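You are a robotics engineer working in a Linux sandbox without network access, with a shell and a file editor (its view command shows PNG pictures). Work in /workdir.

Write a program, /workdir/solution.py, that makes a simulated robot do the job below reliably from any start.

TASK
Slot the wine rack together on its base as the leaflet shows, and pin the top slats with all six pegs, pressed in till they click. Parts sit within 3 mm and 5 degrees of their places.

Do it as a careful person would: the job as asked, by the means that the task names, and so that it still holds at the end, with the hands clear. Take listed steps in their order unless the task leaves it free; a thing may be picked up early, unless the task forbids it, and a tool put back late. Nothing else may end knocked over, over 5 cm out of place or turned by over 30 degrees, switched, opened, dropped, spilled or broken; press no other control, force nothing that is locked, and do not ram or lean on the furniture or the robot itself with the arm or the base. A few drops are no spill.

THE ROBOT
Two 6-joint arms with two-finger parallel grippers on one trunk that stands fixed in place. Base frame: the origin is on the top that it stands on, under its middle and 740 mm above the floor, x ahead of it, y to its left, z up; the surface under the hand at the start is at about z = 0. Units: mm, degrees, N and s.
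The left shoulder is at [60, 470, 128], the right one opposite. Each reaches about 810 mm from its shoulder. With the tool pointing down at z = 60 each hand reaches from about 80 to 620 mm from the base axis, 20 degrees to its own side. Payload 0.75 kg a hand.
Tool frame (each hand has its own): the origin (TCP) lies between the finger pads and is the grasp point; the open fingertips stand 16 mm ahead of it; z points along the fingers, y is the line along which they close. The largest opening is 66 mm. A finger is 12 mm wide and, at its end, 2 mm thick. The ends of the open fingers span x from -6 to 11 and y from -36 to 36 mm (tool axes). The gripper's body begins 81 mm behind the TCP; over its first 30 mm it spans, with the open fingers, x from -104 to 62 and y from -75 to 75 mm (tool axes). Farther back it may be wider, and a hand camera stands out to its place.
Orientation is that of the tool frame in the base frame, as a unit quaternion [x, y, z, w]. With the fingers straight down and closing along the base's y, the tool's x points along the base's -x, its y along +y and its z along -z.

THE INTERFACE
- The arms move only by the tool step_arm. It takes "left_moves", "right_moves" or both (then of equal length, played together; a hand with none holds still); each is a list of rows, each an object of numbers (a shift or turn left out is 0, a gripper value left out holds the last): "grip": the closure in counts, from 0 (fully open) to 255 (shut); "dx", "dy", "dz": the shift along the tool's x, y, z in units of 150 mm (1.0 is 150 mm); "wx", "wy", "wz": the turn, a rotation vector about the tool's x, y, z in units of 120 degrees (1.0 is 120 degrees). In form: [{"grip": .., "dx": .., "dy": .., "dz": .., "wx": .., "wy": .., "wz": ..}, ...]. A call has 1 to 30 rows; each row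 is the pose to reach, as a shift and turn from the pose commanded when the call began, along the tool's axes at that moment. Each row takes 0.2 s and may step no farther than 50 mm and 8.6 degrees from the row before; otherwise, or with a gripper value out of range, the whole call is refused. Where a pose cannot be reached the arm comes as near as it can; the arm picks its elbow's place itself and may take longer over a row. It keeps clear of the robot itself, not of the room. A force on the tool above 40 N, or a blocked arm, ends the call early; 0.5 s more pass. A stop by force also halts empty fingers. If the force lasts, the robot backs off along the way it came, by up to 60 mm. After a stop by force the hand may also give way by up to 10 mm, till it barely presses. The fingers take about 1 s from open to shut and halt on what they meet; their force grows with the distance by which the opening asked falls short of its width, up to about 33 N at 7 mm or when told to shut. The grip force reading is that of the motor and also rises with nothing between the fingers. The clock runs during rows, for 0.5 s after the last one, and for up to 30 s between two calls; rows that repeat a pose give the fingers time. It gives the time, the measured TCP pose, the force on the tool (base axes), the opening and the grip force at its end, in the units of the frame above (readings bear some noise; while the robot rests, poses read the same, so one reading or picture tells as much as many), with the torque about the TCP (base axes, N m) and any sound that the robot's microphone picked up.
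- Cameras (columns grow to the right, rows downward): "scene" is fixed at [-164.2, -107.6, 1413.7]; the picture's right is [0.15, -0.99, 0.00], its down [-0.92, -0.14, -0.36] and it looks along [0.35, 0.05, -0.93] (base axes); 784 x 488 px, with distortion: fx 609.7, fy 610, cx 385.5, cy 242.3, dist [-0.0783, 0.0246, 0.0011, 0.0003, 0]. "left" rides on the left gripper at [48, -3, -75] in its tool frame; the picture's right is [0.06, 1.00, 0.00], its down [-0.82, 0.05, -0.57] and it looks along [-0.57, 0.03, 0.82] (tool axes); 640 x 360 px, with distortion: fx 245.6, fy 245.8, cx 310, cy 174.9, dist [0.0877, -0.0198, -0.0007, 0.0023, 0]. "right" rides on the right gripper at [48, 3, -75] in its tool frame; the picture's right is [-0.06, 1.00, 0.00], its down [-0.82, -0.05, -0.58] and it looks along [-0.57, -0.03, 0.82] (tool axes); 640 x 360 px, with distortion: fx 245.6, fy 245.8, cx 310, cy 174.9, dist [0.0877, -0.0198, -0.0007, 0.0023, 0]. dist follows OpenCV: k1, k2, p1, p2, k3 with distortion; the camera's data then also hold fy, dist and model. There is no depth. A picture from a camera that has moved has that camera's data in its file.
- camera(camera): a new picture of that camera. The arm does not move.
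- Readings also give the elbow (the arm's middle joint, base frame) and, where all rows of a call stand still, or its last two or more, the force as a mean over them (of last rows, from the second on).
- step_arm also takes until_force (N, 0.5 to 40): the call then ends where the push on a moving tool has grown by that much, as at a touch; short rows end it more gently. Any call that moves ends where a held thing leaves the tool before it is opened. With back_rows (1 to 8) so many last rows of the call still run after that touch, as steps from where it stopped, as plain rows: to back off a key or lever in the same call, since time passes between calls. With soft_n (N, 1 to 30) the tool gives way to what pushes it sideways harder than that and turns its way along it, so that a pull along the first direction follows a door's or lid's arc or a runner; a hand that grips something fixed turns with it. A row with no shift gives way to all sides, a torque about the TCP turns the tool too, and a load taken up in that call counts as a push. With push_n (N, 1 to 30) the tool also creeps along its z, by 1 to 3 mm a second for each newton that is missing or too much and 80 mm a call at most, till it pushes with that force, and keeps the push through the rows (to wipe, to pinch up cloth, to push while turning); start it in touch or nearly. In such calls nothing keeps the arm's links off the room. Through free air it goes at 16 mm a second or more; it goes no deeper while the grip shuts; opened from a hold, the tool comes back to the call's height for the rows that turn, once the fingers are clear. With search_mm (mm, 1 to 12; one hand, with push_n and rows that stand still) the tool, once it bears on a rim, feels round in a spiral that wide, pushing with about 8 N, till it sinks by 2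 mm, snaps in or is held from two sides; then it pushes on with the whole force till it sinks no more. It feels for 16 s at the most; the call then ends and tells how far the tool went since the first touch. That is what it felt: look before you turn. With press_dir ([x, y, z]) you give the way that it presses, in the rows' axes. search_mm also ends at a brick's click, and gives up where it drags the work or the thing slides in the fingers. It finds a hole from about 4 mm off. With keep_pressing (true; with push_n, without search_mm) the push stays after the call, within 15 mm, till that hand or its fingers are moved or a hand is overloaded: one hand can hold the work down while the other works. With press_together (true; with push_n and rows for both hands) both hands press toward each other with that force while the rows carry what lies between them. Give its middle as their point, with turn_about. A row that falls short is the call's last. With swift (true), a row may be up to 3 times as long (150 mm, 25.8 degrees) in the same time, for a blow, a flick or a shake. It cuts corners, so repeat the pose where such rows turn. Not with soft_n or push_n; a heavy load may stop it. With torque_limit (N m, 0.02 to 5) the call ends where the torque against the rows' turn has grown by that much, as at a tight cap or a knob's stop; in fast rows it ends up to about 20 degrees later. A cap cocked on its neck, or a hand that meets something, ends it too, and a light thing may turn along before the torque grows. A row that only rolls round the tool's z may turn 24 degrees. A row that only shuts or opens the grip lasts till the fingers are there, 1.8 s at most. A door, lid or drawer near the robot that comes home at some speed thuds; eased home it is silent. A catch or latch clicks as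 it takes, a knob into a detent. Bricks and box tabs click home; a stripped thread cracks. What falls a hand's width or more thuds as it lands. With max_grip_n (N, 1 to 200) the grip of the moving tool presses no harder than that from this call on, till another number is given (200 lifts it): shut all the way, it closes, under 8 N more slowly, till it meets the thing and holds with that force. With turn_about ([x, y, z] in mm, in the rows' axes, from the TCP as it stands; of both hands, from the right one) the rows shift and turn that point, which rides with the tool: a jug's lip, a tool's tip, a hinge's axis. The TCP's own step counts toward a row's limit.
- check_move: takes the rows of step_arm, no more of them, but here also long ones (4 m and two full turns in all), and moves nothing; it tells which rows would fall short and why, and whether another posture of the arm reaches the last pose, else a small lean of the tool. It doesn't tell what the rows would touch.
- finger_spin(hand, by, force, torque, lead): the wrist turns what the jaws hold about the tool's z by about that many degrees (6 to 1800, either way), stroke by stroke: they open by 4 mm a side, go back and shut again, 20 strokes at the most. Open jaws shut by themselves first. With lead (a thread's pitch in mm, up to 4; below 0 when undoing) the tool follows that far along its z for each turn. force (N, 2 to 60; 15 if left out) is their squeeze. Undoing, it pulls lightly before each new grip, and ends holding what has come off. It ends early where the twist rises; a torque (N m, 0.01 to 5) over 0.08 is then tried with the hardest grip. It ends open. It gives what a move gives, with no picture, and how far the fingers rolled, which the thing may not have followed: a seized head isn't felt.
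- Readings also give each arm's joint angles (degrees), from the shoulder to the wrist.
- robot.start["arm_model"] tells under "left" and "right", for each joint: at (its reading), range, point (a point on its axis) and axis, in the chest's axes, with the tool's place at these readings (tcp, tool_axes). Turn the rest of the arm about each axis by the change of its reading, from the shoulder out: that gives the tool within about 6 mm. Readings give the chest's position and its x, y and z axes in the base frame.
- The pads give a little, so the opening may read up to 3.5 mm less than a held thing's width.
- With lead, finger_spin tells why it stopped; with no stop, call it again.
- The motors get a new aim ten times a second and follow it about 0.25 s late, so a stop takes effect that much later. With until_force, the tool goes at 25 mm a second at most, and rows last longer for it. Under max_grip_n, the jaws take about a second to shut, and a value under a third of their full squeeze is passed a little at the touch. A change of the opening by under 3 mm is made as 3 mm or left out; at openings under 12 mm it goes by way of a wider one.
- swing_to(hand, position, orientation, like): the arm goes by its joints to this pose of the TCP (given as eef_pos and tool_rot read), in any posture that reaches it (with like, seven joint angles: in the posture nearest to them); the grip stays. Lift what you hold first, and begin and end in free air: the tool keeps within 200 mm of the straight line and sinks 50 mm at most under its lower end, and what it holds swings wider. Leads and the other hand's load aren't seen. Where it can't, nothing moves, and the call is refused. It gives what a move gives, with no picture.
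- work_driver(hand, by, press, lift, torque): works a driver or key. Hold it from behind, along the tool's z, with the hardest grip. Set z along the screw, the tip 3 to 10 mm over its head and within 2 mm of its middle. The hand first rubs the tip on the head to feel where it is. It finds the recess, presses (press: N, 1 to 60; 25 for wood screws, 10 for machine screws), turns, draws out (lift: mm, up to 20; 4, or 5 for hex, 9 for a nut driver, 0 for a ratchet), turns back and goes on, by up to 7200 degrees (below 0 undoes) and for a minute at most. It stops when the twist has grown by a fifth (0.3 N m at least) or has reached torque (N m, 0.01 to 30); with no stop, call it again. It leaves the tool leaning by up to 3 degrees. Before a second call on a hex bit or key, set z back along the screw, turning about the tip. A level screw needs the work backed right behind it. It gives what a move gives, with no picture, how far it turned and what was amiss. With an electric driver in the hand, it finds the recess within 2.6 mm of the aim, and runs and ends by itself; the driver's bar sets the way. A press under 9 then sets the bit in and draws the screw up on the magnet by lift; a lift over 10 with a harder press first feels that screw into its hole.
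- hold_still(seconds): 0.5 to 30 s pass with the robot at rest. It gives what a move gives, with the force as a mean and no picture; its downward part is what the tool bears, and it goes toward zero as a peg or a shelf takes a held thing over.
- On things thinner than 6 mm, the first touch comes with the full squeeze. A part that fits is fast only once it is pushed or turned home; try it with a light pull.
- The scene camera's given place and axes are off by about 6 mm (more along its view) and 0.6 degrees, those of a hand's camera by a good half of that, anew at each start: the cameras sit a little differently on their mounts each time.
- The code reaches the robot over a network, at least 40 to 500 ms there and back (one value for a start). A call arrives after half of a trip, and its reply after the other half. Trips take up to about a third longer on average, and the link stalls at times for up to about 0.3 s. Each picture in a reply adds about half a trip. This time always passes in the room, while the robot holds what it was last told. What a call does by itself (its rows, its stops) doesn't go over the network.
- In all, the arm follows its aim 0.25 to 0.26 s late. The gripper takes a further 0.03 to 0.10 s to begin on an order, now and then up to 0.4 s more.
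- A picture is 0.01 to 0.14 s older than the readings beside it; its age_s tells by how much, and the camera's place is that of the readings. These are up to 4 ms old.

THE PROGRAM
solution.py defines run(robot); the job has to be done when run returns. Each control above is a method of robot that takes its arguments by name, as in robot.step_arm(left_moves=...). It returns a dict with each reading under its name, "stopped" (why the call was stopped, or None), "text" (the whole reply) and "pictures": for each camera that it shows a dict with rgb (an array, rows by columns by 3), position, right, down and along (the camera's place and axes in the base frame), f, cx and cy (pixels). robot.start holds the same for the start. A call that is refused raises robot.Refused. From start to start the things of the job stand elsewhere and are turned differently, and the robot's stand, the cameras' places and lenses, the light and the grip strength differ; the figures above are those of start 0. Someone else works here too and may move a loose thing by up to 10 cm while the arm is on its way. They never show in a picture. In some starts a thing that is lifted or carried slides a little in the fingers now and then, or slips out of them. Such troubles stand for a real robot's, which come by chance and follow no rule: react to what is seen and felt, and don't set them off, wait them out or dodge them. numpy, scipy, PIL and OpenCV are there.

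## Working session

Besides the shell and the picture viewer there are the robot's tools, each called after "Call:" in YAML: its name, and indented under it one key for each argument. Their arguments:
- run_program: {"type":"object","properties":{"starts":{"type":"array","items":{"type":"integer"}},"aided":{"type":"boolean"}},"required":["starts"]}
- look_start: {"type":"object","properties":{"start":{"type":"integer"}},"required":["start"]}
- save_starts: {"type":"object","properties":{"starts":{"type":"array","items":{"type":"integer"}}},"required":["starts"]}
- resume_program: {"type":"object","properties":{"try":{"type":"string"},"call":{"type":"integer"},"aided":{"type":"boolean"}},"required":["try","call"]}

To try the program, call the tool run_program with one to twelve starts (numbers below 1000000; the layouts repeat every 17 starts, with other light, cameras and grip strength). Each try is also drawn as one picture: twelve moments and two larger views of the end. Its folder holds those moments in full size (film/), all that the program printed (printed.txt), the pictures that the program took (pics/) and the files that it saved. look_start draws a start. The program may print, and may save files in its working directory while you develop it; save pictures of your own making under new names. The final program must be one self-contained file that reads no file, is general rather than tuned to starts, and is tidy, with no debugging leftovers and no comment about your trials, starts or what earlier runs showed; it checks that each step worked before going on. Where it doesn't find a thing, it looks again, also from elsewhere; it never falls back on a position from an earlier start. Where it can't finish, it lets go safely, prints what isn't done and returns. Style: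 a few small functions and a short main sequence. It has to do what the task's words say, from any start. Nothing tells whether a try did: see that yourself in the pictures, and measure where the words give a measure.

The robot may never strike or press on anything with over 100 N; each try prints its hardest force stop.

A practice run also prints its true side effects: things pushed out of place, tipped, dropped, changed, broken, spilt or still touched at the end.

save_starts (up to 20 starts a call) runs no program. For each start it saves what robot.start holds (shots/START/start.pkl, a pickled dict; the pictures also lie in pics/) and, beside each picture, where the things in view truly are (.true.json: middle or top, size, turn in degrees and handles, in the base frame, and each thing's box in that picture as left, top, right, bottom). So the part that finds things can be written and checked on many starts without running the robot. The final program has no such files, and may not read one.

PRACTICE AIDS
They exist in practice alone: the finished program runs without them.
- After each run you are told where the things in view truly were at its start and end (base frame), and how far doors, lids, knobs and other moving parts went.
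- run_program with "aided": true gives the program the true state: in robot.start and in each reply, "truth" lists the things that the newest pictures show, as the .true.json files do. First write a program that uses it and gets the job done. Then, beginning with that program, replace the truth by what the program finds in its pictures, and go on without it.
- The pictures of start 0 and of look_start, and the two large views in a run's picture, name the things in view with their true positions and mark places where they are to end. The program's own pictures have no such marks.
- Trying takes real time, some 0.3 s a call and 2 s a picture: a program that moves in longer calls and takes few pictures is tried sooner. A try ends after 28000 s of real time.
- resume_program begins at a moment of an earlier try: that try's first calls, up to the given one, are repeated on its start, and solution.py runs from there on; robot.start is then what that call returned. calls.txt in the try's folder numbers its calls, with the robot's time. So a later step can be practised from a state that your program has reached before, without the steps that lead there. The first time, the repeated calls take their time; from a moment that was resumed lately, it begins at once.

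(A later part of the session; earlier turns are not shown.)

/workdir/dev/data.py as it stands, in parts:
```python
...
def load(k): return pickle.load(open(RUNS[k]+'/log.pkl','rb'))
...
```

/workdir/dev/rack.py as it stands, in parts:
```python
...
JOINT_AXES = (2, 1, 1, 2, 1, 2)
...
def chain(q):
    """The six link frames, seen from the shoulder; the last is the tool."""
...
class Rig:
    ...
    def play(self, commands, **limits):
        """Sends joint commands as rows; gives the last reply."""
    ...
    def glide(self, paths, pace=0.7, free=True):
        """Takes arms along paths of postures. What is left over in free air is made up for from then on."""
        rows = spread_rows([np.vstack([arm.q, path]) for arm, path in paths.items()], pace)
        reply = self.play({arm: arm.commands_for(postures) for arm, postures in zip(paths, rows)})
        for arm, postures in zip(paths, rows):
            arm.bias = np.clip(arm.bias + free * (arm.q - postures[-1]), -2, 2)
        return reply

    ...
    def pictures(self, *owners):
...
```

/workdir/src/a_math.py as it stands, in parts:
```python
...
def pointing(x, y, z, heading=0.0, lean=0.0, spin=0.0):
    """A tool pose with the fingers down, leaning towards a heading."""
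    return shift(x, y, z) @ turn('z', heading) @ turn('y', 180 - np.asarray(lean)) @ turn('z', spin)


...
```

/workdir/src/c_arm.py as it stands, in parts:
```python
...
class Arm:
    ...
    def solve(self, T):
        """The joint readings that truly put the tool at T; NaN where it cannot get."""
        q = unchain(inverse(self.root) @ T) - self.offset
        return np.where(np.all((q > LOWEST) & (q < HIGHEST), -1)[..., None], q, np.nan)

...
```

```bash
cd /workdir; cat runs/008_start2/log.txt; head -20 runs/008_start2/calls.txt; tail -3 runs/008_start2/calls.txt
```

```text
[39 65s] find p1[ 484 -151] n2[ 280 -167] n3[ 192 -168] d4[ 399 -160] d5[ 347 -157] r6[103 321] r7[337 387] r8[270 396] r9[419 418] s10[ 336 -396] s11[503 391] s12[120 143] l13[591 249] p14[ 476 -240] p15[513 122] p16[491 -32] p17[649  -5] p18[ 479 -307] p19[ 556 -211]
[39 65s] CARRY left p15 [513.1 121.6   6.3] -> [386.4 270.1   6.3] relay cost 8.3 lean 20/20 at [-9.2 -0.  38.3] cpu 24
[40 89s]   grip l 28.0 -> 28.0
[41 93s]   travel l [487.7 138.1  57. ] err [ 0.1 -0.  -9.4]
[43 93s]   look l:0.66 s:0.83 | 
[44 96s]   straight l d [0.  0.3 9.3] err [-1.   0.5 -7.1] [-0.1  0.8 -0.3] F [ 6.  -4.3 -0.8] 
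[45 97s]   straight l d [ 1.  -0.5  7.1] err [-0.9  0.6 -0.5] [-0.1  0.2 -0. ] F [ 4.8 -2.8 -0.9] 
[46 99s]   straight l d [ 11.9  -7.5 -46.2] err [ 1.9 -2.2  7.3] [ 0.2 -0.7 -0.1] F [-4.5  3.6  0.8] 
[47 101s]   straight l d [-1.9  2.2 -8.3] err [ 1.  -0.4  2.1] [ 0.  -0.7 -0.1] F [-0.7 -1.7 13.2] 
[48 102s]   straight l d [-1.   0.4 -2.1] err [ 0.7 -0.1  2.2] [-0.1  0.   0. ] F [-5.7  4.1  2.3] 
[49 104s]   straight l d [-0.7  0.1 -2.2] err [ 0.7 -0.2  2.1] [-0.  -0.1  0. ] F [ 0.4 -0.3 13.6] 
[50 105s]   straight l d [-0.7  0.2 -2.1] err [ 0.6 -0.2  2. ] [ 0.2 -0.4  0.1] F [-0.8  0.8 16.8] 
[51 106s]   grip l 0 -> 14.3
[52 109s]   straight l d [ 0.  0. 30.] err [ -3.1   2.4 -14.7] [-0.2  1.9 -0.2] F [-0.8  0.9 -3.7] 
[53 112s]   travel l [388.  286.1  57.4] err [ 1.7 -0.2  6.8]
[54 114s]   straight l d [ -1.7   0.2 -30.8] err [ 0.1  0.  -0.9] [-0.2  0.1  0.1] F [ 0.7 -0.7  2. ] 
[55 116s]   straight l d [-0.1 -0.  -5.8] err [-0.8 -0.1  1.2] [ 0.2 -0.1 -0.5] F [-1.2  0.3  6.8] CONTACT
[56 118s]   grip l 28.0 -> 27.7
[57 120s]   straight l d [ 0.2 13.4 47.6] err [-0.4 -0.3 -0.9] [ 0.3  0.1 -0.3] F [-1.2 -0.6 -3.6] 
[58 120s]   look l:0.72 | 
[58 120s] CARRY left p17 [648.5  -4.7   6.2] -> [183.6  36.5   6.3] relay cost 11.9 lean 50/50 at [-12.6   4.4   5.1] cpu 25
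[58 120s]   grip l 27.0 -> 28.3
[59 126s]   travel l [607.8  19.8  48.4] err [-1.3  1.7 -4.3]
[61 126s]   look l:0.81 s:0.84 | 
[62 129s]   straight l d [ 1.4 -2.5  4.3] err [ 0.6  0.1 -1. ] [ 0.2  0.2 -0.1] F [-6.8  6.7  0.5] 
[63 131s]   straight l d [ 24.5 -14.9 -34.4] err [-0.1 -0.8  1.6] [-0.1 -0.6 -0.1] F [-9.2  8.   2.3] 
[64 132s]   straight l d [ 0.1  0.8 -2.6] err [ 0.4 -1.   2.7] [ 0.1 -0.1  0. ] F [-10.1   7.9   2.5] 
[65 134s]   straight l d [-0.4  1.  -2.7] err [ 1.  -1.5  2.5] [ 0.1 -0.6  0.3] F [ 8.7 -8.9  5.3] 
[66 135s]   straight l d [-1.   1.5 -2.5] err [-0.  -0.1  2.9] [ 0.1 -0.4  0. ] F [ 11.2 -10.3   2.9] 
[67 137s]   straight l d [ 0.   0.1 -2.9] err [0.1 0.2 2.9] [ 0.1  0.2 -0.5] F [-8.6  7.2  6.6] 
[68 138s]   grip l 0 -> 6.7
[69 140s]   straight l d [ 0.  0. 30.] err [ -2.2   3.7 -26.2] [-0.7  1.9  0.2] F [ 1.4 -1.6 -2.6] 
[70 146s]   travel l [195.2  43.9  60.7] err [ 2.2 -3.8 11.8]
[71 148s]   straight l d [ -2.2   3.8 -35.8] err [ 0.1  0.3 -0.6] [ 0.   0.1 -0.2] F [ 0.7 -0.8  1. ] 
[72 150s]   straight l d [-0.1 -0.3 -6.1] err [-0.1  0.4  0.5] [ 0.   0.1 -0.2] F [0.2 0.5 2.8] CONTACT
[73 151s]   grip l 27.0 -> 27.2
[74 153s]   straight l d [20.4 20.7 36.5] err [-0.   0.4 -1.2] [ 0.3  0.1 -0. ] F [-1.4 -0.6 -2.9] 
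[75 153s]   look l:0.83 | p17 [-0.9  0.6 -0. ] 0.83/63
[75 153s] CARRY left r9 [418.9 417.5  28. ] -> [302.8  75.6  47.7] slot cost 2.3 lean 0/0 at [ 0.  0. 39.] cpu 26
[75 153s]   grip l 28 -> 27.4
[76 158s]   travel l [417.3 416.7  89.4] err [-1.6 -0.8  0.4]
[78 158s]   look l:0.88 s:0.82 | 
[79 161s]   straight l d [ 1.5  0.5 -0.4] err [1.7 0.7 1.2] [-0.4  0.2  0.1] F [-6.3  1.   0. ] 
[80 163s]   straight l d [-1.7 -0.7 -1.2] err [-0.5 -1.  -0.9] [ 0.2 -0.4  0.2] F [0.8 0.9 1.8] 
[81 164s]   straight l d [0.5 1.  0.9] err [-0.3  0.3  0.4] [0.1 0.1 0.2] F [-1.9  0.  -3.1] 
[82 167s]   straight l d [  0.4  -0.3 -49.4] err [ 1.4 -0.4  0.4] [-0.2 -0.1 -0.4] F [1.2 0.  2.6] 
[83 168s]   straight l d [-1.4  0.4 -1.4] err [-0.1 -0.1 -0. ] [-0.2  0.  -0.1] F [ 0.8 -0.2  2.5] 
[84 169s]   grip l 0 -> 14.3
[85 171s]   straight l d [ 0.  0. 30.] err [-2.   0.6 -2.3] [ 0.7  0.2 -0. ] F [-0.8  0.4 -4.2] 
[86 176s]   travel l [303.3  74.7  90.6] err [ 0.5 -0.9  2.2]
[86 176s]   grip r 66.0 -> 66.1
[87 180s]   watch r [398.  -13.5 139.4] 
[89 180s]   chase p16
[89 180s]   look l:0.77 r:0.81 | r9 [ 0.3 -0.   0.7] 0.83/300 ; p16 [-0.1 -1.  -0.2] 0.28/46 ; inhand [ 0.1  0.5 -1.2  0.3 -0.3 -0. ] ; feet [-1.7 -2.2 33.3 -1.7 -1.4 32.9]
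[90 183s]   straight l d [ -1.4   2.  -19.1] err [ 0.3 -0.4 -0.8] [ 0.  -0.3  0.4] F [ 0.9 -1.3  1.8] 
[91 185s]   straight l d [-0.3  0.4  0.8] err [-0.7  0.3 -0.1] [-0.   0.3 -0.2] F [-2.7  4.4 -2.9] 
[93 185s]   look l:0.74 r:0.79 | n2 [-0.1  0.2  0. ] 0.36/28 ; r9 [0.  0.1 0.5] 0.76/314 ; p16 [-0.3 -0.1 -0. ] 0.37/28 ; inhand [ 0.4  0.6 -1.9  0.6 -0.3 -0. ] ; feet [ 0.4  0.3 13.8  0.4  1.  14.9]
[94 187s]   straight l d [ 0.6 -0.2 -2.4] err [-0.4  0.7 -0.7] [0.1 0.1 0.2] F [ 2.5 -5.  -0.7] 
[95 189s]   straight l d [ 0.4 -0.7  0.7] err [-0.1  0.3 -0.6] [ 0.1 -0.2  0. ] F [-3.4  6.1 -1.6] 
[96 190s]   straight l d [ 0.1 -0.3  0.6] err [-0.1 -0.3  0.8] [0.1 0.2 0. ] F [-4.3  6.9 -1.9] 
[97 192s]   straight l d [ 0.1  0.3 -0.8] err [ 0.3  0.  -2.2] [ 0.1 -0.2 -0.2] F [ 3.2 -5.3 -1.5] 
[98 194s]   straight l d [ -0.3  -0.  -11.3] err [-0.4 -0.5  2.8] [-0.2 -0.2  0. ] F [ 0.3 -0.5  2.4] CONTACT
[100 194s]   look l:0.76 r:0.81 | n2 [-0.   0.1  0. ] 0.38/28 ; r9 [ 0.1 -0.  -0.7] 0.77/293 ; inhand [ 0.3  0.6 -1.3  0.4  0.1 -0.1] ; feet [-0.2 -0.2  0.2 -0.2  0.   1.1]
[101 196s]   grip l 23 -> 23.2
[102 198s]   straight l d [-0.7 -0.  50. ] err [-0.9  1.3 -0.7] [-0.1  0.3  0.1] F [-0.2  0.1 -2.5] 
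[104 198s]   look l:0.85 r:0.83 | feet [-0.1 -0.3 -0.  -0.1 -0.   0.5]
[104 198s] CARRY left r7 [336.4 386.6  28. ] -> [417.1  59.9  48. ] slot cost 2.5 lean 10/10 at [ 0.  0. 39.] cpu 28
[105 204s]   travel r [ 266.2 -440.7  314.1] err [-2.7  1.7  4.1]
[106 205s]   grip l 28 -> 28.3
[108 214s]   travel l [338.2 378.9  93. ] err [ 2.3 -1.2  4.6]
[110 214s]   look l:0.95 s:0.83 | 
[111 217s]   straight l d [-2.2  1.4 -4.5] err [ 0.5  0.  -0.8] [ 0.  -0.  -0.2] F [ 0.8 -0.1  2.1] 
[112 219s]   straight l d [  0.    6.5 -47.6] err [ 0.2 -0.2  0.6] [-0.  -0.1  0.1] F [ 0.9 -1.1  1.6] 
[113 221s]   straight l d [-0.2  0.2 -1.6] err [-0.   0.1 -1.4] [ 0.1  0.2 -0.1] F [ 1.  -1.2  2.5] 
[114 222s]   straight l d [ 0.  -0.1  1.4] err [0.3 0.3 1.7] [-0.1 -0.1  0. ] F [-1.   0.7 -3.4] 
[115 224s]   straight l d [-0.3 -0.3 -1.7] err [-0.7 -0.2 -0.7] [ 0.2 -0.   0. ] F [1.7 0.4 2.2] 
[116 225s]   straight l d [0.7 0.2 0.7] err [ 0.2 -0.7  0.3] [-0.1  0.1  0. ] F [-4.1  0.4 -0.1] 
[117 226s]   grip l 0 -> 14.3
[118 228s]   straight l d [ 0.  0. 30.] err [-0.5  1.5 -1.1] [-0.2 -0.1  0. ] F [ 0.2 -0.6 -5. ] 
[120 237s]   travel l [415.7  61.4  86.5] err [-1.5  0.8 -2.9]
[120 237s]   grip r 66.0 -> 66.1
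[121 242s]   watch r [308.6  -8.2 135.6] 
[123 242s]   look l:0.71 r:0.77 | r7 [0.9 1.1 1. ] 0.78/300 ; inhand [ 0.4  0.7 -0.6 -0.3 -0.2 -0.1] ; feet [ 2.3  0.8 24.4  2.3  1.3 25.7]
[124 245s]   straight l d [  0.8  -2.3 -11. ] err [ 0.6  0.7 -0.9] [ 0.2  0.6 -0.1] F [ 0.1 -0.9  0.7] 
[125 246s]   straight l d [-0.6 -0.7  0.9] err [ 0.5 -0.2 -4. ] [0.  0.1 0. ] F [ 6.7 -6.9 -0.3] 
[126 248s]   straight l d [-0.5  0.2  4. ] err [-0.5  0.1 -2.7] [0.4 0.1 0.1] F [ 1.  -0.2 -3.8] 
[127 249s]   straight l d [ 0.5 -0.1  2.7] err [-0.5 -0.  -1.7] [0.2 0.1 0.1] F [ 0.5 -1.2 -4.4] 
[129 249s]   look l:0.65 r:0.74 | r7 [0.2 0.1 0.5] 0.79/314 ; inhand [ 0.5  0.8 -1.2 -0.5 -0.3 -0.1] ; feet [-0.1  0.5 12.8 -0.1  0.1 12.9]
[130 252s]   straight l d [ 0.3  0.1 -0.9] err [ 0.2 -0.   0.6] [-0.3 -0.1 -0.2] F [ 3.9 -6.   0.1] 
[131 253s]   straight l d [-0.2  0.  -0.6] err [-0.9 -0.3  1.5] [ 0.1 -0.3  0.2] F [-4.2  5.3 -1.9] 
[132 255s]   straight l d [ 0.9  0.3 -1.5] err [ 0.3 -0.5  4.8] [-0.1 -0.1 -0.1] F [-5.5  6.  -2.3] 
[133 256s]   straight l d [-0.3  0.5 -4.8] err [0.8 0.5 0.8] [-0.4  0.1 -0. ] F [-0.2  0.3  0.9] 
[134 259s]   straight l d [ -0.8  -0.5 -14.3] err [ 0.2 -0.7  1.8] [ 0.  -0.1 -0.1] F [ 1.4 -0.8  9.8] CONTACT
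[136 259s]   look l:0.72 r:0.72 | r7 [-0.1  0.3 -0.2] 0.75/278 ; inhand [ 0.8  0.8 -1.  -0.2 -0.  -0.1] ; feet [-0.3 -0.1 -0.1 -0.3 -0.   0.4]
[137 262s]   grip l 23 -> 23.2
[138 265s]   straight l d [ 1.2  6.4 49.4] err [-1.7 -0.8 -4. ] [0.5 0.3 0.1] F [-1.3  0.6 -3.9] 
[140 265s]   look l:0.75 r:0.73 | feet [-0.3 -0.4 -0.2 -0.3 -0.1  0.3]
1 0.2 s camera
2 0.7 s camera
3 1.1 s camera
4 3.6 s swing_to
5 5.0 s swing_to
6 6.7 s step_arm
7 7.0 s camera
8 7.5 s camera
9 10.5 s step_arm
10 10.9 s camera
11 11.5 s camera
12 15.7 s step_arm
13 16.0 s camera
14 16.6 s camera
15 18.9 s step_arm
16 19.3 s camera
17 19.8 s camera
18 22.4 s step_arm
19 22.8 s camera
20 23.3 s camera
138 264.6 s step_arm
139 264.9 s camera
140 265.4 s camera
```

View /workdir/runs/008_start2/film.png

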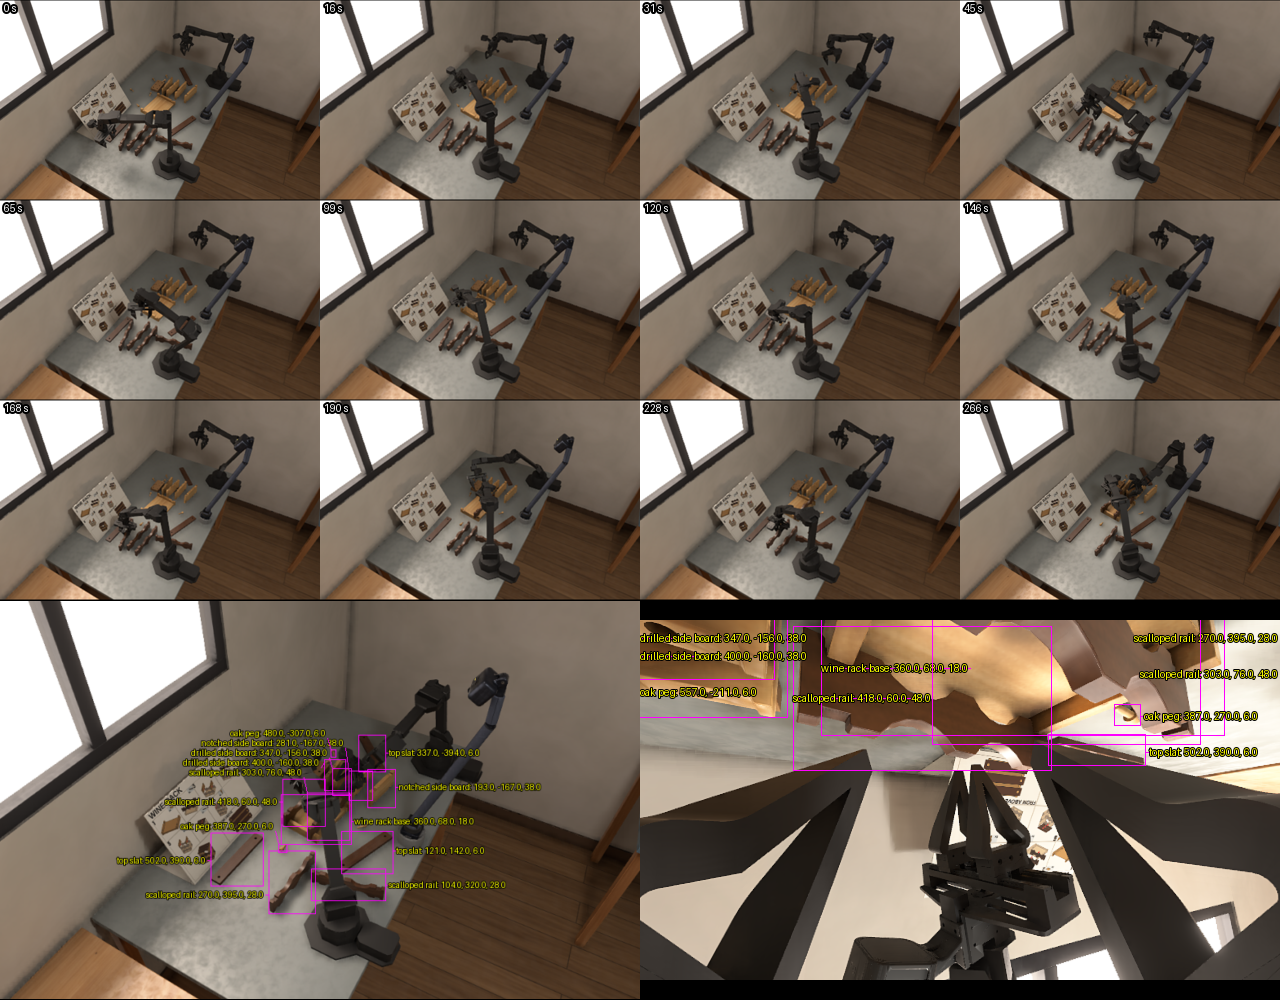

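```bash
cd /workdir; cat > dev/a1.py <<'E'
import pickle,sys,numpy as np
np.set_printoptions(precision=2,suppress=True,linewidth=220,floatmode='fixed',sign=' ')
D=pickle.load(open(sys.argv[1]+'/data.pkl','rb'));k=int(sys.argv[2]);lo,hi=int(sys.argv[3]),int(sys.argv[4])
prev=None
for d in D:
    a=d['arms'][k]
    if prev is not None and lo<=d['n']<=hi and np.abs(a['c']-prev['c']).max()>0:
        print(d['n'],'q',a['q'].round(0).astype(int),'dc',np.clip(a['c']-prev['c'],-9.99,9.99),'dq',np.clip(a['q']-prev['q'],-9.99,9.99),'c-q',a['c']-a['q'])
    prev=a
E
python3 dev/a1.py runs/008_start2 0 40 140
```

```text
41 q [-39  29  84   2  47  -6] dc [-9.99  9.99 -9.99  6.71 -9.99 -9.99] dq [-9.99  9.99 -9.99  6.41 -9.99 -9.99] c-q [-0.17 -0.24 -0.97  0.11 -0.11 -0.53]
44 q [-39  29  84   3  47  -8] dc [-0.09 -2.84  1.22  0.43  0.56 -1.48] dq [-0.11 -0.38  0.19  0.39  0.23 -1.79] c-q [-0.15 -2.70  0.06  0.16  0.22 -0.22]
45 q [-39  28  84   3  47  -8] dc [ 0.08 -0.76  0.03  0.04 -0.55  0.57] dq [-0.01 -0.79  0.13  0.08  0.06  0.25] c-q [-0.06 -2.67 -0.05  0.11 -0.39  0.10]
46 q [-39  34  83   3  42  -8] dc [ 0.41  7.90 -2.12  0.15 -5.33 -0.37] dq [ 0.17  5.74 -1.67  0.02 -5.00 -0.12] c-q [ 0.18 -0.50 -0.50  0.25 -0.72 -0.16]
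47 q [-39  34  84   3  41  -8] dc [ 0.03  0.56  1.59  0.14 -0.47 -0.01] dq [ 0.04  0.21  0.98  0.27 -1.24 -0.18] c-q [ 0.16 -0.14  0.11  0.12  0.05  0.02]
48 q [-39  34  83   3  42  -8] dc [-0.08  0.36 -1.38 -0.43  1.21  0.43] dq [-0.01  0.28 -0.72 -0.00  1.22  0.11] c-q [ 0.10 -0.07 -0.55 -0.31  0.05  0.34]
49 q [-39  34  83   3  42  -8] dc [-0.01  0.08  1.34 -0.13 -0.89  0.07] dq [ 0.02 -0.06  0.17 -0.09 -0.28  0.10] c-q [ 0.07  0.07  0.61 -0.35 -0.56  0.31]
50 q [-38  34  83   3  41  -8] dc [-0.11  0.13  0.17 -0.04 -0.17 -0.17] dq [ 0.05 -0.15  0.34 -0.22 -0.49  0.29] c-q [-0.09  0.35  0.44 -0.16 -0.23 -0.15]
52 q [-38  33  82   3  46  -8] dc [ 0.60 -4.25 -2.74 -0.06  4.70  0.55] dq [-0.02 -1.12 -1.70 -0.18  4.70  0.05] c-q [-0.03 -2.78 -0.66 -0.22 -0.15  0.29]
53 q [-19   7 119 -26  47  87] dc [ 9.99 -9.99  9.99 -9.99  1.08  9.99] dq [ 9.99 -9.99  9.99 -9.99  1.46  9.99] c-q [-0.20 -0.02  0.36 -0.32 -0.54  0.08]
54 q [-19  11 120 -28  43  90] dc [-0.02  4.09  1.50 -2.07 -3.96  2.64] dq [-0.09  4.12  1.66 -2.06 -4.36  2.69] c-q [-0.13 -0.05  0.20 -0.34 -0.14  0.03]
55 q [-19  12 121 -29  43  90] dc [ 0.35  0.87  0.19 -0.63 -0.70  0.80] dq [ 0.09  0.68  0.18 -0.67 -0.33  0.29] c-q [ 0.12  0.14  0.20 -0.30 -0.50  0.55]
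57 q [-17   6 118 -25  52  87] dc [ 2.20 -8.40 -3.25  3.72  9.80 -4.00] dq [ 2.12 -6.28 -2.31  3.60  8.67 -3.65] c-q [ 0.21 -1.94 -0.73 -0.08  0.16  0.13]
59 q [-42  51  56  19  23 -23] dc [-9.99  9.99 -9.99  9.99 -9.99 -9.99] dq [-9.99  9.99 -9.99  9.99 -9.99 -9.99] c-q [-0.10 -0.32 -1.07  0.08 -0.57 -0.10]
62 q [-42  52  55  21  24 -26] dc [-0.41  0.23 -0.94  2.64  0.98 -3.47] dq [-0.28  0.44 -1.25  1.72  0.66 -2.62] c-q [-0.23 -0.52 -0.76  1.00 -0.26 -0.95]
63 q [-42  63  40  19  27 -24] dc [ 0.73  9.99 -9.99 -3.21  3.87  3.86] dq [ 0.31  9.99 -9.99 -1.84  3.17  2.45] c-q [ 0.18 -0.25 -1.30 -0.38  0.43  0.47]
64 q [-42  63  39  17  28 -22] dc [ 0.13  0.36 -0.52 -1.01  0.60  1.09] dq [ 0.11  0.39 -1.06 -1.34  0.96  1.47] c-q [ 0.21 -0.28 -0.75 -0.05  0.07  0.10]
65 q [-42  63  39  18  28 -22] dc [ 0.02 -1.00  1.55  0.62 -0.81 -0.63] dq [-0.01  0.04  0.21  0.52 -0.67 -0.19] c-q [ 0.24 -1.33  0.58  0.06 -0.07 -0.35]
66 q [-41  63  40  18  27 -23] dc [ 0.04 -0.80  0.33 -0.49  0.74 -0.18] dq [ 0.06 -0.58  0.98 -0.11 -0.24 -0.23] c-q [ 0.22 -1.55 -0.07 -0.32  0.91 -0.31]
67 q [-41  63  39  17  29 -22] dc [-0.14  2.21 -1.65 -0.08  0.54  0.22] dq [ 0.03  0.35 -1.02 -0.71  1.21  0.19] c-q [ 0.05  0.30 -0.69  0.31  0.25 -0.28]
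69 q [-41  63  37  17  32 -22] dc [ 0.39 -3.51 -2.09 -1.18  3.78  1.78] dq [-0.01 -0.44 -0.82 -0.77  3.25  1.07] c-q [ 0.10 -3.20 -1.21 -0.63  0.43  0.74]
70 q [-53  22 109 -63  57 124] dc [-9.99 -9.99  9.99 -9.99  9.99  9.99] dq [-9.99 -9.99  9.99 -9.99  9.99  9.99] c-q [-0.14 -0.20  0.08 -0.09 -0.06 -0.25]
71 q [-53  26 110 -65  56 126] dc [-0.05  4.51  0.82 -1.59 -1.71  2.98] dq [-0.06  4.53  0.83 -1.46 -1.80  2.75] c-q [-0.12 -0.22  0.06 -0.22  0.03 -0.01]
72 q [-53  27 110 -65  55 127] dc [ 0.06  0.91  0.07 -0.74 -0.34  1.34] dq [-0.01  0.77  0.13 -0.56 -0.38  0.98] c-q [-0.05 -0.07  0.00 -0.40  0.08  0.36]
74 q [-49  22 110 -60  61 124] dc [ 4.41 -7.15 -0.90  5.47  5.67 -4.19] dq [ 4.25 -5.13 -0.14  5.29  5.24 -4.00] c-q [ 0.15 -2.12 -0.82 -0.17  0.35 -0.20]
76 q [ -8   6 111  -1  63  69] dc [ 9.99 -9.99  1.25  9.99  1.72 -9.99] dq [ 9.99 -9.99  0.47  9.99  1.82 -9.99] c-q [ 0.13 -0.19 -0.04  0.19  0.25 -0.06]
79 q [ -8   6 110   0  62  69] dc [-0.33  0.22 -1.21  0.35 -0.53  0.56] dq [-0.07  0.22 -0.46  0.66 -0.10  0.21] c-q [-0.13 -0.19 -0.78 -0.13 -0.18  0.30]
80 q [ -8   6 111  -1  62  69] dc [ 0.05 -0.05  1.25 -0.62  0.15  0.10] dq [ 0.10  0.05  0.38 -0.85 -0.12  0.58] c-q [-0.19 -0.29  0.09  0.10  0.10 -0.19]
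81 q [ -8   6 110   0  63  69] dc [-0.14 -1.41 -1.13  0.83  0.44 -0.74] dq [-0.11 -0.09 -0.16  0.64  0.31 -0.33] c-q [-0.21 -1.62 -0.88  0.29  0.23 -0.60]
82 q [ -8  11 115   0  53  68] dc [-0.01  6.27  5.21 -0.43 -9.61 -0.14] dq [-0.05  4.90  4.06 -0.11 -9.32 -0.59] c-q [-0.18 -0.25  0.28 -0.04 -0.07 -0.14]
83 q [ -8  11 115   0  53  69] dc [ 0.21  0.07  0.23 -0.03 -0.04  0.72] dq [-0.02 -0.03  0.37  0.07 -0.24  0.27] c-q [ 0.05 -0.15  0.13 -0.13  0.14  0.31]
85 q [ -8   8 113   0  59  69] dc [ 0.10 -4.76 -3.40  0.02  6.06  0.01] dq [ 0.12 -2.82 -2.27 -0.11  5.82  0.15] c-q [ 0.01 -2.16 -0.97  0.05  0.26  0.12]
86 q [-59  24  84   0  71  39] dc [-9.99  9.99 -9.99  0.53  9.99 -9.99] dq [-9.99  9.99 -9.99  0.58  9.99 -9.99] c-q [-0.10 -0.47 -0.50  0.00 -0.13  0.21]
90 q [-59  25  86   0  68  40] dc [-0.09  0.92  3.29  0.12 -3.59  0.39] dq [ 0.02  0.83  2.67 -0.11 -3.63  0.70] c-q [-0.20 -0.50  0.39  0.22 -0.23 -0.09]
91 q [-59  25  86   0  68  39] dc [-0.10 -0.94 -1.11  0.22  0.78 -0.82] dq [-0.25  0.00 -0.15  0.44  0.57 -0.97] c-q [-0.05 -1.45 -0.58  0.01 -0.01  0.06]
94 q [-59  25  87   1  67  39] dc [ 0.14 -0.44  1.51  0.07 -1.35  0.49] dq [ 0.03 -0.07  0.73  0.06 -1.00  0.41] c-q [ 0.05 -1.82  0.21  0.02 -0.36  0.14]
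95 q [-59  25  87   0  67  39] dc [-0.03  1.38 -1.22  0.00  0.53 -0.44] dq [ 0.10 -0.01  0.00 -0.22 -0.14  0.02] c-q [-0.07 -0.43 -1.01  0.25  0.31 -0.32]
96 q [-59  25  86   1  68  39] dc [-0.19  0.06 -0.22  0.23  0.23 -0.20] dq [-0.17  0.17 -0.58  0.33  0.69 -0.29] c-q [-0.09 -0.54 -0.66  0.15 -0.15 -0.23]
97 q [-59  25  87   0  67  39] dc [ 0.35 -1.81  1.36 -0.40 -0.90  0.35] dq [ 0.19  0.02  0.58 -0.32 -0.89  0.06] c-q [ 0.07 -2.37  0.12  0.07 -0.16  0.06]
98 q [-59  25  87   1  65  39] dc [-0.41  2.55  0.93  0.54 -1.71 -0.01] dq [-0.22  0.51  0.91  0.30 -1.61 -0.10] c-q [-0.12 -0.33  0.14  0.31 -0.26  0.15]
102 q [-59  22  83   1  73  39] dc [-0.19 -5.23 -5.77 -0.07  8.51  0.37] dq [-0.22 -3.38 -4.49  0.30  8.04 -0.12] c-q [-0.06 -2.22 -1.25 -0.18  0.33  0.25]
107 q [-40   7 102   5  71 -40] dc [ 9.99 -9.99  9.99  4.77 -2.65 -9.99] dq [ 9.99 -9.99  9.99  4.45 -2.45 -9.99] c-q [ 0.04 -2.20  0.24  0.19 -0.22 -0.41]
108 q [ -24   -5  124   10   63 -114] dc [ 9.99 -9.86  9.99  4.52 -8.05 -9.99] dq [ 9.99 -9.99  9.99  4.26 -7.92 -9.99] c-q [-0.28 -0.07  0.31  0.45 -0.36 -0.39]
111 q [ -25   -4  124   10   63 -115] dc [-0.19  0.45  0.56  0.45 -0.25 -0.26] dq [-0.17  0.61  0.56  0.50 -0.40 -0.44] c-q [-0.31 -0.22  0.31  0.40 -0.20 -0.21]
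112 q [ -23    1  129   11   53 -116] dc [ 1.43  5.17  4.84  1.20 -9.99 -0.94] dq [ 1.08  5.18  4.69  1.27 -9.77 -0.92] c-q [ 0.05 -0.24  0.46  0.33 -0.43 -0.23]
113 q [ -23    1  129   11   52 -116] dc [ 0.07  0.12  0.23 -0.24 -0.44 -0.07] dq [ 0.20  0.19  0.46 -0.16 -0.95  0.01] c-q [-0.08 -0.31  0.23  0.25  0.07 -0.32]
114 q [ -23    1  129   11   53 -116] dc [-0.41 -1.77 -1.23  0.31  0.95 -0.09] dq [-0.11 -0.22 -0.45  0.17  0.96 -0.00] c-q [-0.38 -1.86 -0.55  0.39  0.06 -0.40]
115 q [ -24    1  129   12   52 -116] dc [-0.02  1.85  1.22 -0.29 -0.89 -0.09] dq [-0.19  0.07  0.50  0.13 -0.78 -0.38] c-q [-0.21 -0.07  0.16 -0.03 -0.05 -0.11]
116 q [ -23    1  129   11   53 -115] dc [ 0.45  0.08 -1.29 -0.23  0.77  0.55] dq [ 0.18  0.15 -0.47 -0.41  0.49  0.50] c-q [ 0.06 -0.14 -0.67  0.15  0.22 -0.05]
118 q [ -23   -3  126   10   59 -114] dc [ 0.02 -5.41 -2.61 -0.77  6.19  1.44] dq [ 0.18 -3.66 -2.36 -0.67  6.11  1.51] c-q [-0.11 -1.92 -0.84  0.05  0.28 -0.13]
119 q [-36  17  92   1  68 -25] dc [-9.99  9.99 -9.99 -9.93  9.24  9.99] dq [-9.99  9.99 -9.99 -9.90  9.37  9.99] c-q [-0.34 -0.35 -0.96  0.02  0.15  0.31]
120 q [-46  35  65  -8  72  54] dc [-9.99  9.99 -9.99 -8.73  3.93  9.99] dq [-9.99  9.99 -9.99 -8.67  3.90  9.99] c-q [-0.01 -0.16 -0.47 -0.05  0.18  0.02]
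124 q [-46  37  65  -8  71  54] dc [ 0.03  1.14  0.75 -0.38 -1.70  0.45] dq [-0.02  1.31 -0.00 -0.03 -0.94  0.22] c-q [ 0.00 -0.58  0.16 -0.41 -0.54  0.26]
125 q [-46  37  66  -8  70  54] dc [ 0.02 -2.13  0.64 -0.36 -0.72  0.24] dq [ 0.02 -0.05  0.73 -0.33 -1.11  0.32] c-q [ 0.00 -2.66  0.07 -0.44 -0.16  0.17]
126 q [-46  37  66  -9  71  55] dc [-0.03 -0.38 -1.10 -0.03  0.82 -0.35] dq [ 0.03 -0.07 -0.12 -0.21  0.46  0.11] c-q [-0.06 -2.96 -0.91 -0.25  0.21 -0.29]
127 q [-46  37  66  -9  71  54] dc [-0.18 -0.30  0.46  0.48 -0.51 -0.20] dq [-0.05 -0.13  0.03  0.12 -0.04 -0.09] c-q [-0.19 -3.14 -0.48  0.11 -0.27 -0.40]
130 q [-46  37  66  -8  70  54] dc [ 0.14  0.66  0.69  0.00 -0.21 -0.05] dq [ 0.00 -0.21  0.44  0.09 -0.60 -0.29] c-q [-0.05 -2.26 -0.22  0.02  0.11 -0.15]
131 q [-46  36  66  -9  70  55] dc [ 0.08  1.29 -1.31 -0.39  0.82  0.50] dq [ 0.03 -0.04 -0.09 -0.38  0.30  0.52] c-q [ 0.00 -0.93 -1.44  0.00  0.63 -0.17]
132 q [-46  37  65  -8  71  54] dc [-0.04  0.27 -0.22  0.59  0.08 -0.53] dq [-0.01  0.03 -0.72  0.30  0.64 -0.44] c-q [-0.02 -0.69 -0.93  0.29  0.07 -0.26]
133 q [-46  37  66  -8  70  54] dc [ 0.04  0.24  1.50 -0.07 -1.00  0.43] dq [-0.01  0.00  0.76  0.31 -0.90  0.02] c-q [ 0.03 -0.45 -0.19 -0.09 -0.04  0.15]
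134 q [-46  37  67  -9  69  55] dc [ 0.02  0.98  1.08 -0.67 -1.72  0.47] dq [ 0.03  0.97  0.75 -0.56 -1.42  0.42] c-q [ 0.02 -0.44  0.14 -0.20 -0.33  0.20]
138 q [-46  35  63  -9  76  54] dc [ 0.62 -4.73 -5.63  0.43  8.06 -0.82] dq [ 0.43 -2.59 -4.30  0.20  7.47 -0.52] c-q [ 0.20 -2.62 -1.12  0.02  0.23 -0.11]
```

```bash
cd /workdir; cat > dev/a2.py <<'E'
import pickle,sys,numpy as np
sys.path.insert(0,'dev')
from rack import *
np.set_printoptions(precision=2,suppress=True,linewidth=220,floatmode='fixed',sign=' ')
def jac(q):
    F=chain(q);p=F[5][:3,3];J=np.zeros((6,6))
    for k,(f,ax) in enumerate(zip(F,JOINT_AXES)):
        a=f[:3,ax];J[:3,k]=np.cross(a,p-f[:3,3])/1000;J[3:,k]=a
    return J
D=pickle.load(open(sys.argv[1]+'/data.pkl','rb'));k=int(sys.argv[2]);lo,hi=int(sys.argv[3]),int(sys.argv[4])
prev=None
for d in D:
    a=d['arms'][k]
    if prev is not None and lo<=d['n']<=hi:
        tau=-jac(a['q']).T@np.r_[a['F'],a['M']]
        print(d['n'],'dq',np.clip(a['q']-prev['q'],-9.99,9.99),'c-q',a['c']-a['q'],'tau',tau)
    prev=a
E
python3 dev/a2.py runs/008_start2 0 76 140
```

```text
76 dq [ 9.99 -9.99  0.47  9.99  1.82 -9.99] c-q [ 0.13 -0.19 -0.04  0.19  0.25 -0.06] tau [-0.08  0.96  1.01  0.02  0.27  0.00]
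79 dq [-0.07  0.22 -0.46  0.66 -0.10  0.21] c-q [-0.13 -0.19 -0.78 -0.13 -0.18  0.30] tau [-0.07 -0.33 -2.20  0.01 -1.35  0.04]
80 dq [ 0.10  0.05  0.38 -0.85 -0.12  0.58] c-q [-0.19 -0.29  0.09  0.10  0.10 -0.19] tau [-0.34  0.69  0.72 -0.20  0.15 -0.03]
81 dq [-0.11 -0.09 -0.16  0.64  0.31 -0.33] c-q [-0.21 -1.62 -0.88  0.29  0.23 -0.60] tau [ 0.09 -1.12 -1.39  0.10 -0.31  0.01]
82 dq [-0.05  4.90  4.06 -0.11 -9.32 -0.59] c-q [-0.18 -0.25  0.28 -0.04 -0.07 -0.14] tau [-0.06  0.91  0.95 -0.07  0.11 -0.00]
83 dq [-0.02 -0.03  0.37  0.07 -0.24  0.27] c-q [ 0.05 -0.15  0.13 -0.13  0.14  0.31] tau [ 0.02  0.86  0.80  0.04  0.05  0.01]
84 dq [ 0.02  0.07 -0.04 -0.05  0.12  0.05] c-q [ 0.03 -0.22  0.17 -0.08  0.02  0.27] tau [ 0.46  2.12  2.28  0.15  0.51 -0.02]
85 dq [ 0.12 -2.82 -2.27 -0.11  5.82  0.15] c-q [ 0.01 -2.16 -0.97  0.05  0.26  0.12] tau [-0.09 -1.44 -1.26 -0.09 -0.05 -0.01]
86 dq [-9.99  9.99 -9.99  0.58  9.99 -9.99] c-q [-0.10 -0.47 -0.50  0.00 -0.13  0.21] tau [-0.03 -0.54 -1.66 -0.00 -0.98  0.02]
87 dq [-0.01  0.12 -0.26  0.00  0.14 -0.01] c-q [-0.09 -0.60 -0.24  0.00 -0.27  0.22] tau [-0.10 -1.19 -1.11 -0.05 -0.27  0.02]
90 dq [ 0.02  0.83  2.67 -0.11 -3.63  0.70] c-q [-0.20 -0.50  0.39  0.22 -0.23 -0.09] tau [-0.03  0.80  0.87 -0.08  0.20 -0.01]
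91 dq [-0.25  0.00 -0.15  0.44  0.57 -0.97] c-q [-0.05 -1.45 -0.58  0.01 -0.01  0.06] tau [-0.01 -1.58 -2.33  0.05 -0.98  0.02]
94 dq [ 0.03 -0.07  0.73  0.06 -1.00  0.41] c-q [ 0.05 -1.82  0.21  0.02 -0.36  0.14] tau [ 0.17 -0.09  1.42  0.08  1.01  0.04]
95 dq [ 0.10 -0.01  0.00 -0.22 -0.14  0.02] c-q [-0.07 -0.43 -1.01  0.25  0.31 -0.32] tau [-0.17 -1.12 -2.56 -0.03 -1.36  0.05]
96 dq [-0.17  0.17 -0.58  0.33  0.69 -0.29] c-q [-0.09 -0.54 -0.66  0.15 -0.15 -0.23] tau [ 0.16 -1.30 -2.97  0.08 -1.57 -0.11]
97 dq [ 0.19  0.02  0.58 -0.32 -0.89  0.06] c-q [ 0.07 -2.37  0.12  0.07 -0.16  0.06] tau [-0.01 -0.45  1.35 -0.02  1.10  0.02]
98 dq [-0.22  0.51  0.91  0.30 -1.61 -0.10] c-q [-0.12 -0.33  0.14  0.31 -0.26  0.15] tau [-0.04  0.99  0.69  0.02 -0.04  0.04]
101 dq [-0.03  0.04  0.10  0.12 -0.12  0.40] c-q [-0.09 -0.37  0.04  0.19 -0.14 -0.25] tau [ 0.31  0.73  0.68  0.12  0.12  0.02]
102 dq [-0.22 -3.38 -4.49  0.30  8.04 -0.12] c-q [-0.06 -2.22 -1.25 -0.18  0.33  0.25] tau [ 0.07 -1.06 -0.69  0.05  0.05 -0.01]
105 dq [-0.02 -0.06 -0.53 -0.06  0.23  0.08] c-q [-0.04 -2.16 -0.71 -0.12  0.09  0.17] tau [ 0.00 -0.69 -0.25  0.05  0.20  0.00]
106 dq [-0.00 -0.11  0.00 -0.00  0.11 -0.00] c-q [-0.03 -2.05 -0.71 -0.12 -0.02  0.17] tau [ 0.27 -1.44 -1.41  0.08 -0.30 -0.03]
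107 dq [ 9.99 -9.99  9.99  4.45 -2.45 -9.99] c-q [ 0.04 -2.20  0.24  0.19 -0.22 -0.41] tau [ 0.33  0.10  1.91  0.10  1.16 -0.01]
108 dq [ 9.99 -9.99  9.99  4.26 -7.92 -9.99] c-q [-0.28 -0.07  0.31  0.45 -0.36 -0.39] tau [-0.20  0.63  0.86 -0.18  0.06  0.01]
111 dq [-0.17  0.61  0.56  0.50 -0.40 -0.44] c-q [-0.31 -0.22  0.31  0.40 -0.20 -0.21] tau [-0.01  0.76  0.92 -0.11  0.25 -0.02]
112 dq [ 1.08  5.18  4.69  1.27 -9.77 -0.92] c-q [ 0.05 -0.24  0.46  0.33 -0.43 -0.23] tau [ 0.15  0.45  0.73  0.12  0.12  0.06]
113 dq [ 0.20  0.19  0.46 -0.16 -0.95  0.01] c-q [-0.08 -0.31  0.23  0.25  0.07 -0.32] tau [ 0.25  0.75  1.00 -0.02  0.16 -0.01]
114 dq [-0.11 -0.22 -0.45  0.17  0.96 -0.00] c-q [-0.38 -1.86 -0.55  0.39  0.06 -0.40] tau [-0.10 -0.98 -1.12  0.10 -0.09  0.01]
115 dq [-0.19  0.07  0.50  0.13 -0.78 -0.38] c-q [-0.21 -0.07  0.16 -0.03 -0.05 -0.11] tau [-0.26  0.66  0.94 -0.24  0.13 -0.02]
116 dq [ 0.18  0.15 -0.47 -0.41  0.49  0.50] c-q [ 0.06 -0.14 -0.67  0.15  0.22 -0.05] tau [ 0.29 -0.26 -1.42  0.22 -0.62 -0.03]
117 dq [ 0.01  0.04 -0.07 -0.00  0.03  0.01] c-q [ 0.06 -0.18 -0.59  0.15  0.19 -0.07] tau [ 0.30 -0.25 -0.94  0.20 -0.53 -0.00]
118 dq [ 0.18 -3.66 -2.36 -0.67  6.11  1.51] c-q [-0.11 -1.92 -0.84  0.05  0.28 -0.13] tau [ 0.17 -1.25 -0.89  0.17  0.31  0.01]
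119 dq [-9.99  9.99 -9.99 -9.90  9.37  9.99] c-q [-0.34 -0.35 -0.96  0.02  0.15  0.31] tau [-0.03 -0.97 -2.31 -0.04 -1.14 -0.01]
120 dq [-9.99  9.99 -9.99 -8.67  3.90  9.99] c-q [-0.01 -0.16 -0.47 -0.05  0.18  0.02] tau [ 0.05  1.02  1.04  0.11  0.37  0.03]
121 dq [ 0.04  0.26  0.12  0.01 -0.04 -0.01] c-q [-0.05 -0.41 -0.59 -0.06  0.22  0.03] tau [ 0.05 -0.34 -0.59 -0.02 -0.31  0.01]
124 dq [-0.02  1.31 -0.00 -0.03 -0.94  0.22] c-q [ 0.00 -0.58  0.16 -0.41 -0.54  0.26] tau [ 0.30  0.32  0.31  0.11  0.05 -0.01]
125 dq [ 0.02 -0.05  0.73 -0.33 -1.11  0.32] c-q [ 0.00 -2.66  0.07 -0.44 -0.16  0.17] tau [-0.29  0.29  2.32 -0.00  1.79  0.00]
126 dq [ 0.03 -0.07 -0.12 -0.21  0.46  0.11] c-q [-0.06 -2.96 -0.91 -0.25  0.21 -0.29] tau [-0.38 -1.92 -0.88 -0.25  0.20  0.02]
127 dq [-0.05 -0.13  0.03  0.12 -0.04 -0.09] c-q [-0.19 -3.14 -0.48  0.11 -0.27 -0.40] tau [ 0.24 -2.23 -0.98  0.04  0.22 -0.02]
130 dq [ 0.00 -0.21  0.44  0.09 -0.60 -0.29] c-q [-0.05 -2.26 -0.22  0.02  0.11 -0.15] tau [ 0.56  0.31  1.73  0.23  1.24 -0.02]
131 dq [ 0.03 -0.04 -0.09 -0.38  0.30  0.52] c-q [ 0.00 -0.93 -1.44  0.00  0.63 -0.17] tau [-0.20 -1.35 -2.30 -0.24 -1.30  0.04]
132 dq [-0.01  0.03 -0.72  0.30  0.64 -0.44] c-q [-0.02 -0.69 -0.93  0.29  0.07 -0.26] tau [ 0.12 -1.63 -2.78 -0.08 -1.61  0.01]
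133 dq [-0.01  0.00  0.76  0.31 -0.90  0.02] c-q [ 0.03 -0.45 -0.19 -0.09 -0.04  0.15] tau [ 0.05  0.43  0.15  0.13 -0.10 -0.05]
134 dq [ 0.03  0.97  0.75 -0.56 -1.42  0.42] c-q [ 0.02 -0.44  0.14 -0.20 -0.33  0.20] tau [-0.27  5.23  3.29  0.03  0.33 -0.01]
137 dq [ 0.02  0.02 -0.06  0.00  0.04  0.01] c-q [ 0.00 -0.47  0.21 -0.20 -0.37  0.19] tau [ 0.16  0.63  0.67  0.14  0.24 -0.01]
138 dq [ 0.43 -2.59 -4.30  0.20  7.47 -0.52] c-q [ 0.20 -2.62 -1.12  0.02  0.23 -0.11] tau [ 0.30 -2.03 -1.46 -0.02 -0.24  0.00]
```

```bash
cd /workdir; cat > dev/s1.py <<'E'
L,R=rig.arms
rig.pictures(*rig.arms)
qa=L.solve(pointing(420,200,200,-30,10));qb=R.solve(pointing(380,-130,300,40,40))
rig.glide({L:qa,R:qb})
import pickle
rec=[]
def go(d,rows=1):
    r=rig.play({a:np.tile(c0[a]+d,(rows,1)) for a in rig.arms})
    rec.append((d.copy(),[a.q-c0[a] for a in rig.arms],r['clock'],[r[a.name+'_joint angles'] for a in rig.arms]))
c0={a:a.command.copy() for a in rig.arms}
for k in range(4): go(np.zeros(6))
scale=np.array([.1,.25,.15,.15,.15,.15])
for s in list(range(1,17))+list(range(15,-17,-1))+list(range(-15,1)):
    go(s*scale)
for k in range(3): go(np.zeros(6),5)
pickle.dump(rec,open('rec.pkl','wb'))
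E
echo '{"resume":"/workdir/runs/008_start2/snap/0039.pkl","script":"/workdir/dev/s1.py"}' > dev/cfg.json
```

```text
(no output)
```

Call:
resume_program:
  try: "runs/008_start2"
  call: 39
  aided: true

```text
start 2: the program ran to its end; ended at 148 s after 74 calls; force stops 0; side effects: none; picture: runs/009_start2/film.png
truly, at the start (base frame, mm): wine rack base middle [360.0, 68.0, 18.0], turned -98.0 degrees; scalloped rail middle [104.0, 320.0, 28.0], turned -168.0 degrees; scalloped rail middle [270.0, 395.0, 28.0], turned -94.0 degrees; notched side board middle [193.0, -167.0, 38.0], turned -99.0 degrees; notched side board middle [281.0, -167.0, 38.0], turned -95.0 degrees; scalloped rail middle [337.0, 386.0, 28.0], turned -94.0 degrees; scalloped rail middle [418.0, 417.0, 28.0], turned 104.0 degrees; drilled side board middle [347.0, -156.0, 38.0], turned -97.0 degrees; drilled side board middle [400.0, -160.0, 38.0], turned -90.0 degrees; top slat middle [121.0, 142.0, 6.0], turned -111.0 degrees; top slat middle [502.0, 390.0, 6.0], turned -93.0 degrees; top slat middle [337.0, -394.0, 6.0], turned 133.0 degrees; oak peg middle [480.0, -307.0, 6.0], turned 78.0 degrees; oak peg middle [557.0, -211.0, 6.0], turned 95.0 degrees; oak peg middle [491.0, -32.0, 6.0], turned 160.0 degrees; oak peg middle [513.0, 122.0, 6.0], turned 25.0 degrees
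truly, at the end (base frame, mm): wine rack base middle [360.0, 68.0, 18.0], turned -98.0 degrees; scalloped rail middle [104.0, 320.0, 28.0], turned -168.0 degrees; scalloped rail middle [270.0, 395.0, 28.0], turned -94.0 degrees; notched side board middle [193.0, -167.0, 38.0], turned -99.0 degrees; notched side board middle [281.0, -167.0, 38.0], turned -95.0 degrees; scalloped rail middle [337.0, 386.0, 28.0], turned -94.0 degrees; scalloped rail middle [418.0, 417.0, 28.0], turned 104.0 degrees; drilled side board middle [347.0, -156.0, 38.0], turned -97.0 degrees; drilled side board middle [400.0, -160.0, 38.0], turned -90.0 degrees; top slat middle [121.0, 142.0, 6.0], turned -111.0 degrees; top slat middle [502.0, 390.0, 6.0], turned -93.0 degrees; top slat middle [337.0, -394.0, 6.0], turned 133.0 degrees; oak peg middle [480.0, -307.0, 6.0], turned 78.0 degrees; oak peg middle [557.0, -211.0, 6.0], turned 95.0 degrees; oak peg middle [491.0, -32.0, 6.0], turned 160.0 degrees; oak peg middle [513.0, 122.0, 6.0], turned 25.0 degrees
calls 113 clock 148.2 cpu 1
home
```

```bash
cd /workdir; cat > dev/plot.py <<'E'
import cv2,numpy as np
COL=[(200,0,0),(0,0,220),(0,150,0),(200,0,200),(0,140,200),(120,120,0)]
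def panel(series,title='',w=400,h=300,lines=True):
    im=np.full((h,w,3),255,np.uint8)
    X=np.concatenate([s[0] for s in series]);Y=np.concatenate([s[1] for s in series])
    x0,x1,y0,y1=X.min(),X.max()+1e-9,Y.min(),Y.max()+1e-9
    f=lambda x,y:(int(40+(x-x0)/(x1-x0)*(w-50)),int(h-20-(y-y0)/(y1-y0)*(h-40)))
    for t in np.linspace(y0,y1,5): cv2.line(im,f(x0,t),f(x1,t),(225,225,225));cv2.putText(im,'%.2f'%t,(0,f(x0,t)[1]),0,.35,(0,0,0))
    for t in np.linspace(x0,x1,5): cv2.putText(im,'%.1f'%t,(f(t,y0)[0]-15,h-5),0,.35,(0,0,0))
    for (x,y),c in zip(series,COL*9):
        P=[f(a,b) for a,b in zip(x,y)]
        for p in P: cv2.circle(im,p,2,c,-1)
        if lines:
            for a,b in zip(P,P[1:]): cv2.line(im,a,b,c,1,cv2.LINE_AA)
    cv2.putText(im,title,(50,12),0,.45,(0,0,0));return im
def save(panels,cols,path):
    while len(panels)%cols: panels.append(panels[0]*0+255)
    cv2.imwrite(path,np.vstack([np.hstack(panels[i:i+cols]) for i in range(0,len(panels),cols)]))
E
cat > dev/a3.py <<'E'
import pickle,sys,numpy as np
from plot import *
R=pickle.load(open(sys.argv[1]+'/rec.pkl','rb'))
d=np.array([r[0] for r in R]);e=np.array([r[1] for r in R])
np.set_printoptions(precision=2,suppress=True,linewidth=200)
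print(e[:5,0],e[-4:,0]);print([r[3][0] for r in R[:6]])
save([panel([(d[:,j],d[:,j]-e[:,a,j]) for a in (0,1)],'joint %d: c-q over c'%j) for j in range(6)],3,'/tmp/p.png')
E
python3 dev/a3.py runs/009_start2
```

```text
[[ 0.43  0.07  1.01 -0.42  0.05  0.73]
 [ 0.41  0.06  1.01 -0.39 -0.04  0.81]
 [ 0.4   0.09  0.92 -0.38  0.02  0.8 ]
 [ 0.39  0.17  0.78 -0.38  0.07  0.79]
 [ 0.35  0.23  0.91 -0.06 -0.13  0.11]] [[-0.14  0.14  0.   -0.02 -0.26 -0.12]
 [-0.13  0.23  0.06  0.01 -0.15 -0.23]
 [-0.14  0.31  0.02  0.08 -0.04 -0.25]
 [-0.11  0.28  0.18  0.07 -0.17 -0.22]]
[[37.3, 11.6, 0.0, 82.5, -0.8, 75.5, 6.7], [37.3, 11.6, 0.0, 82.5, -0.8, 75.4, 6.7], [37.3, 11.6, 0.0, 82.4, -0.8, 75.4, 6.7], [37.4, 11.6, 0.0, 82.4, -0.8, 75.4, 6.7], [37.4, 11.8, 0.0, 82.3, -1.1, 75.4, 7.3], [37.4, 12.1, 0.0, 82.3, -1.4, 75.5, 7.1]]
```

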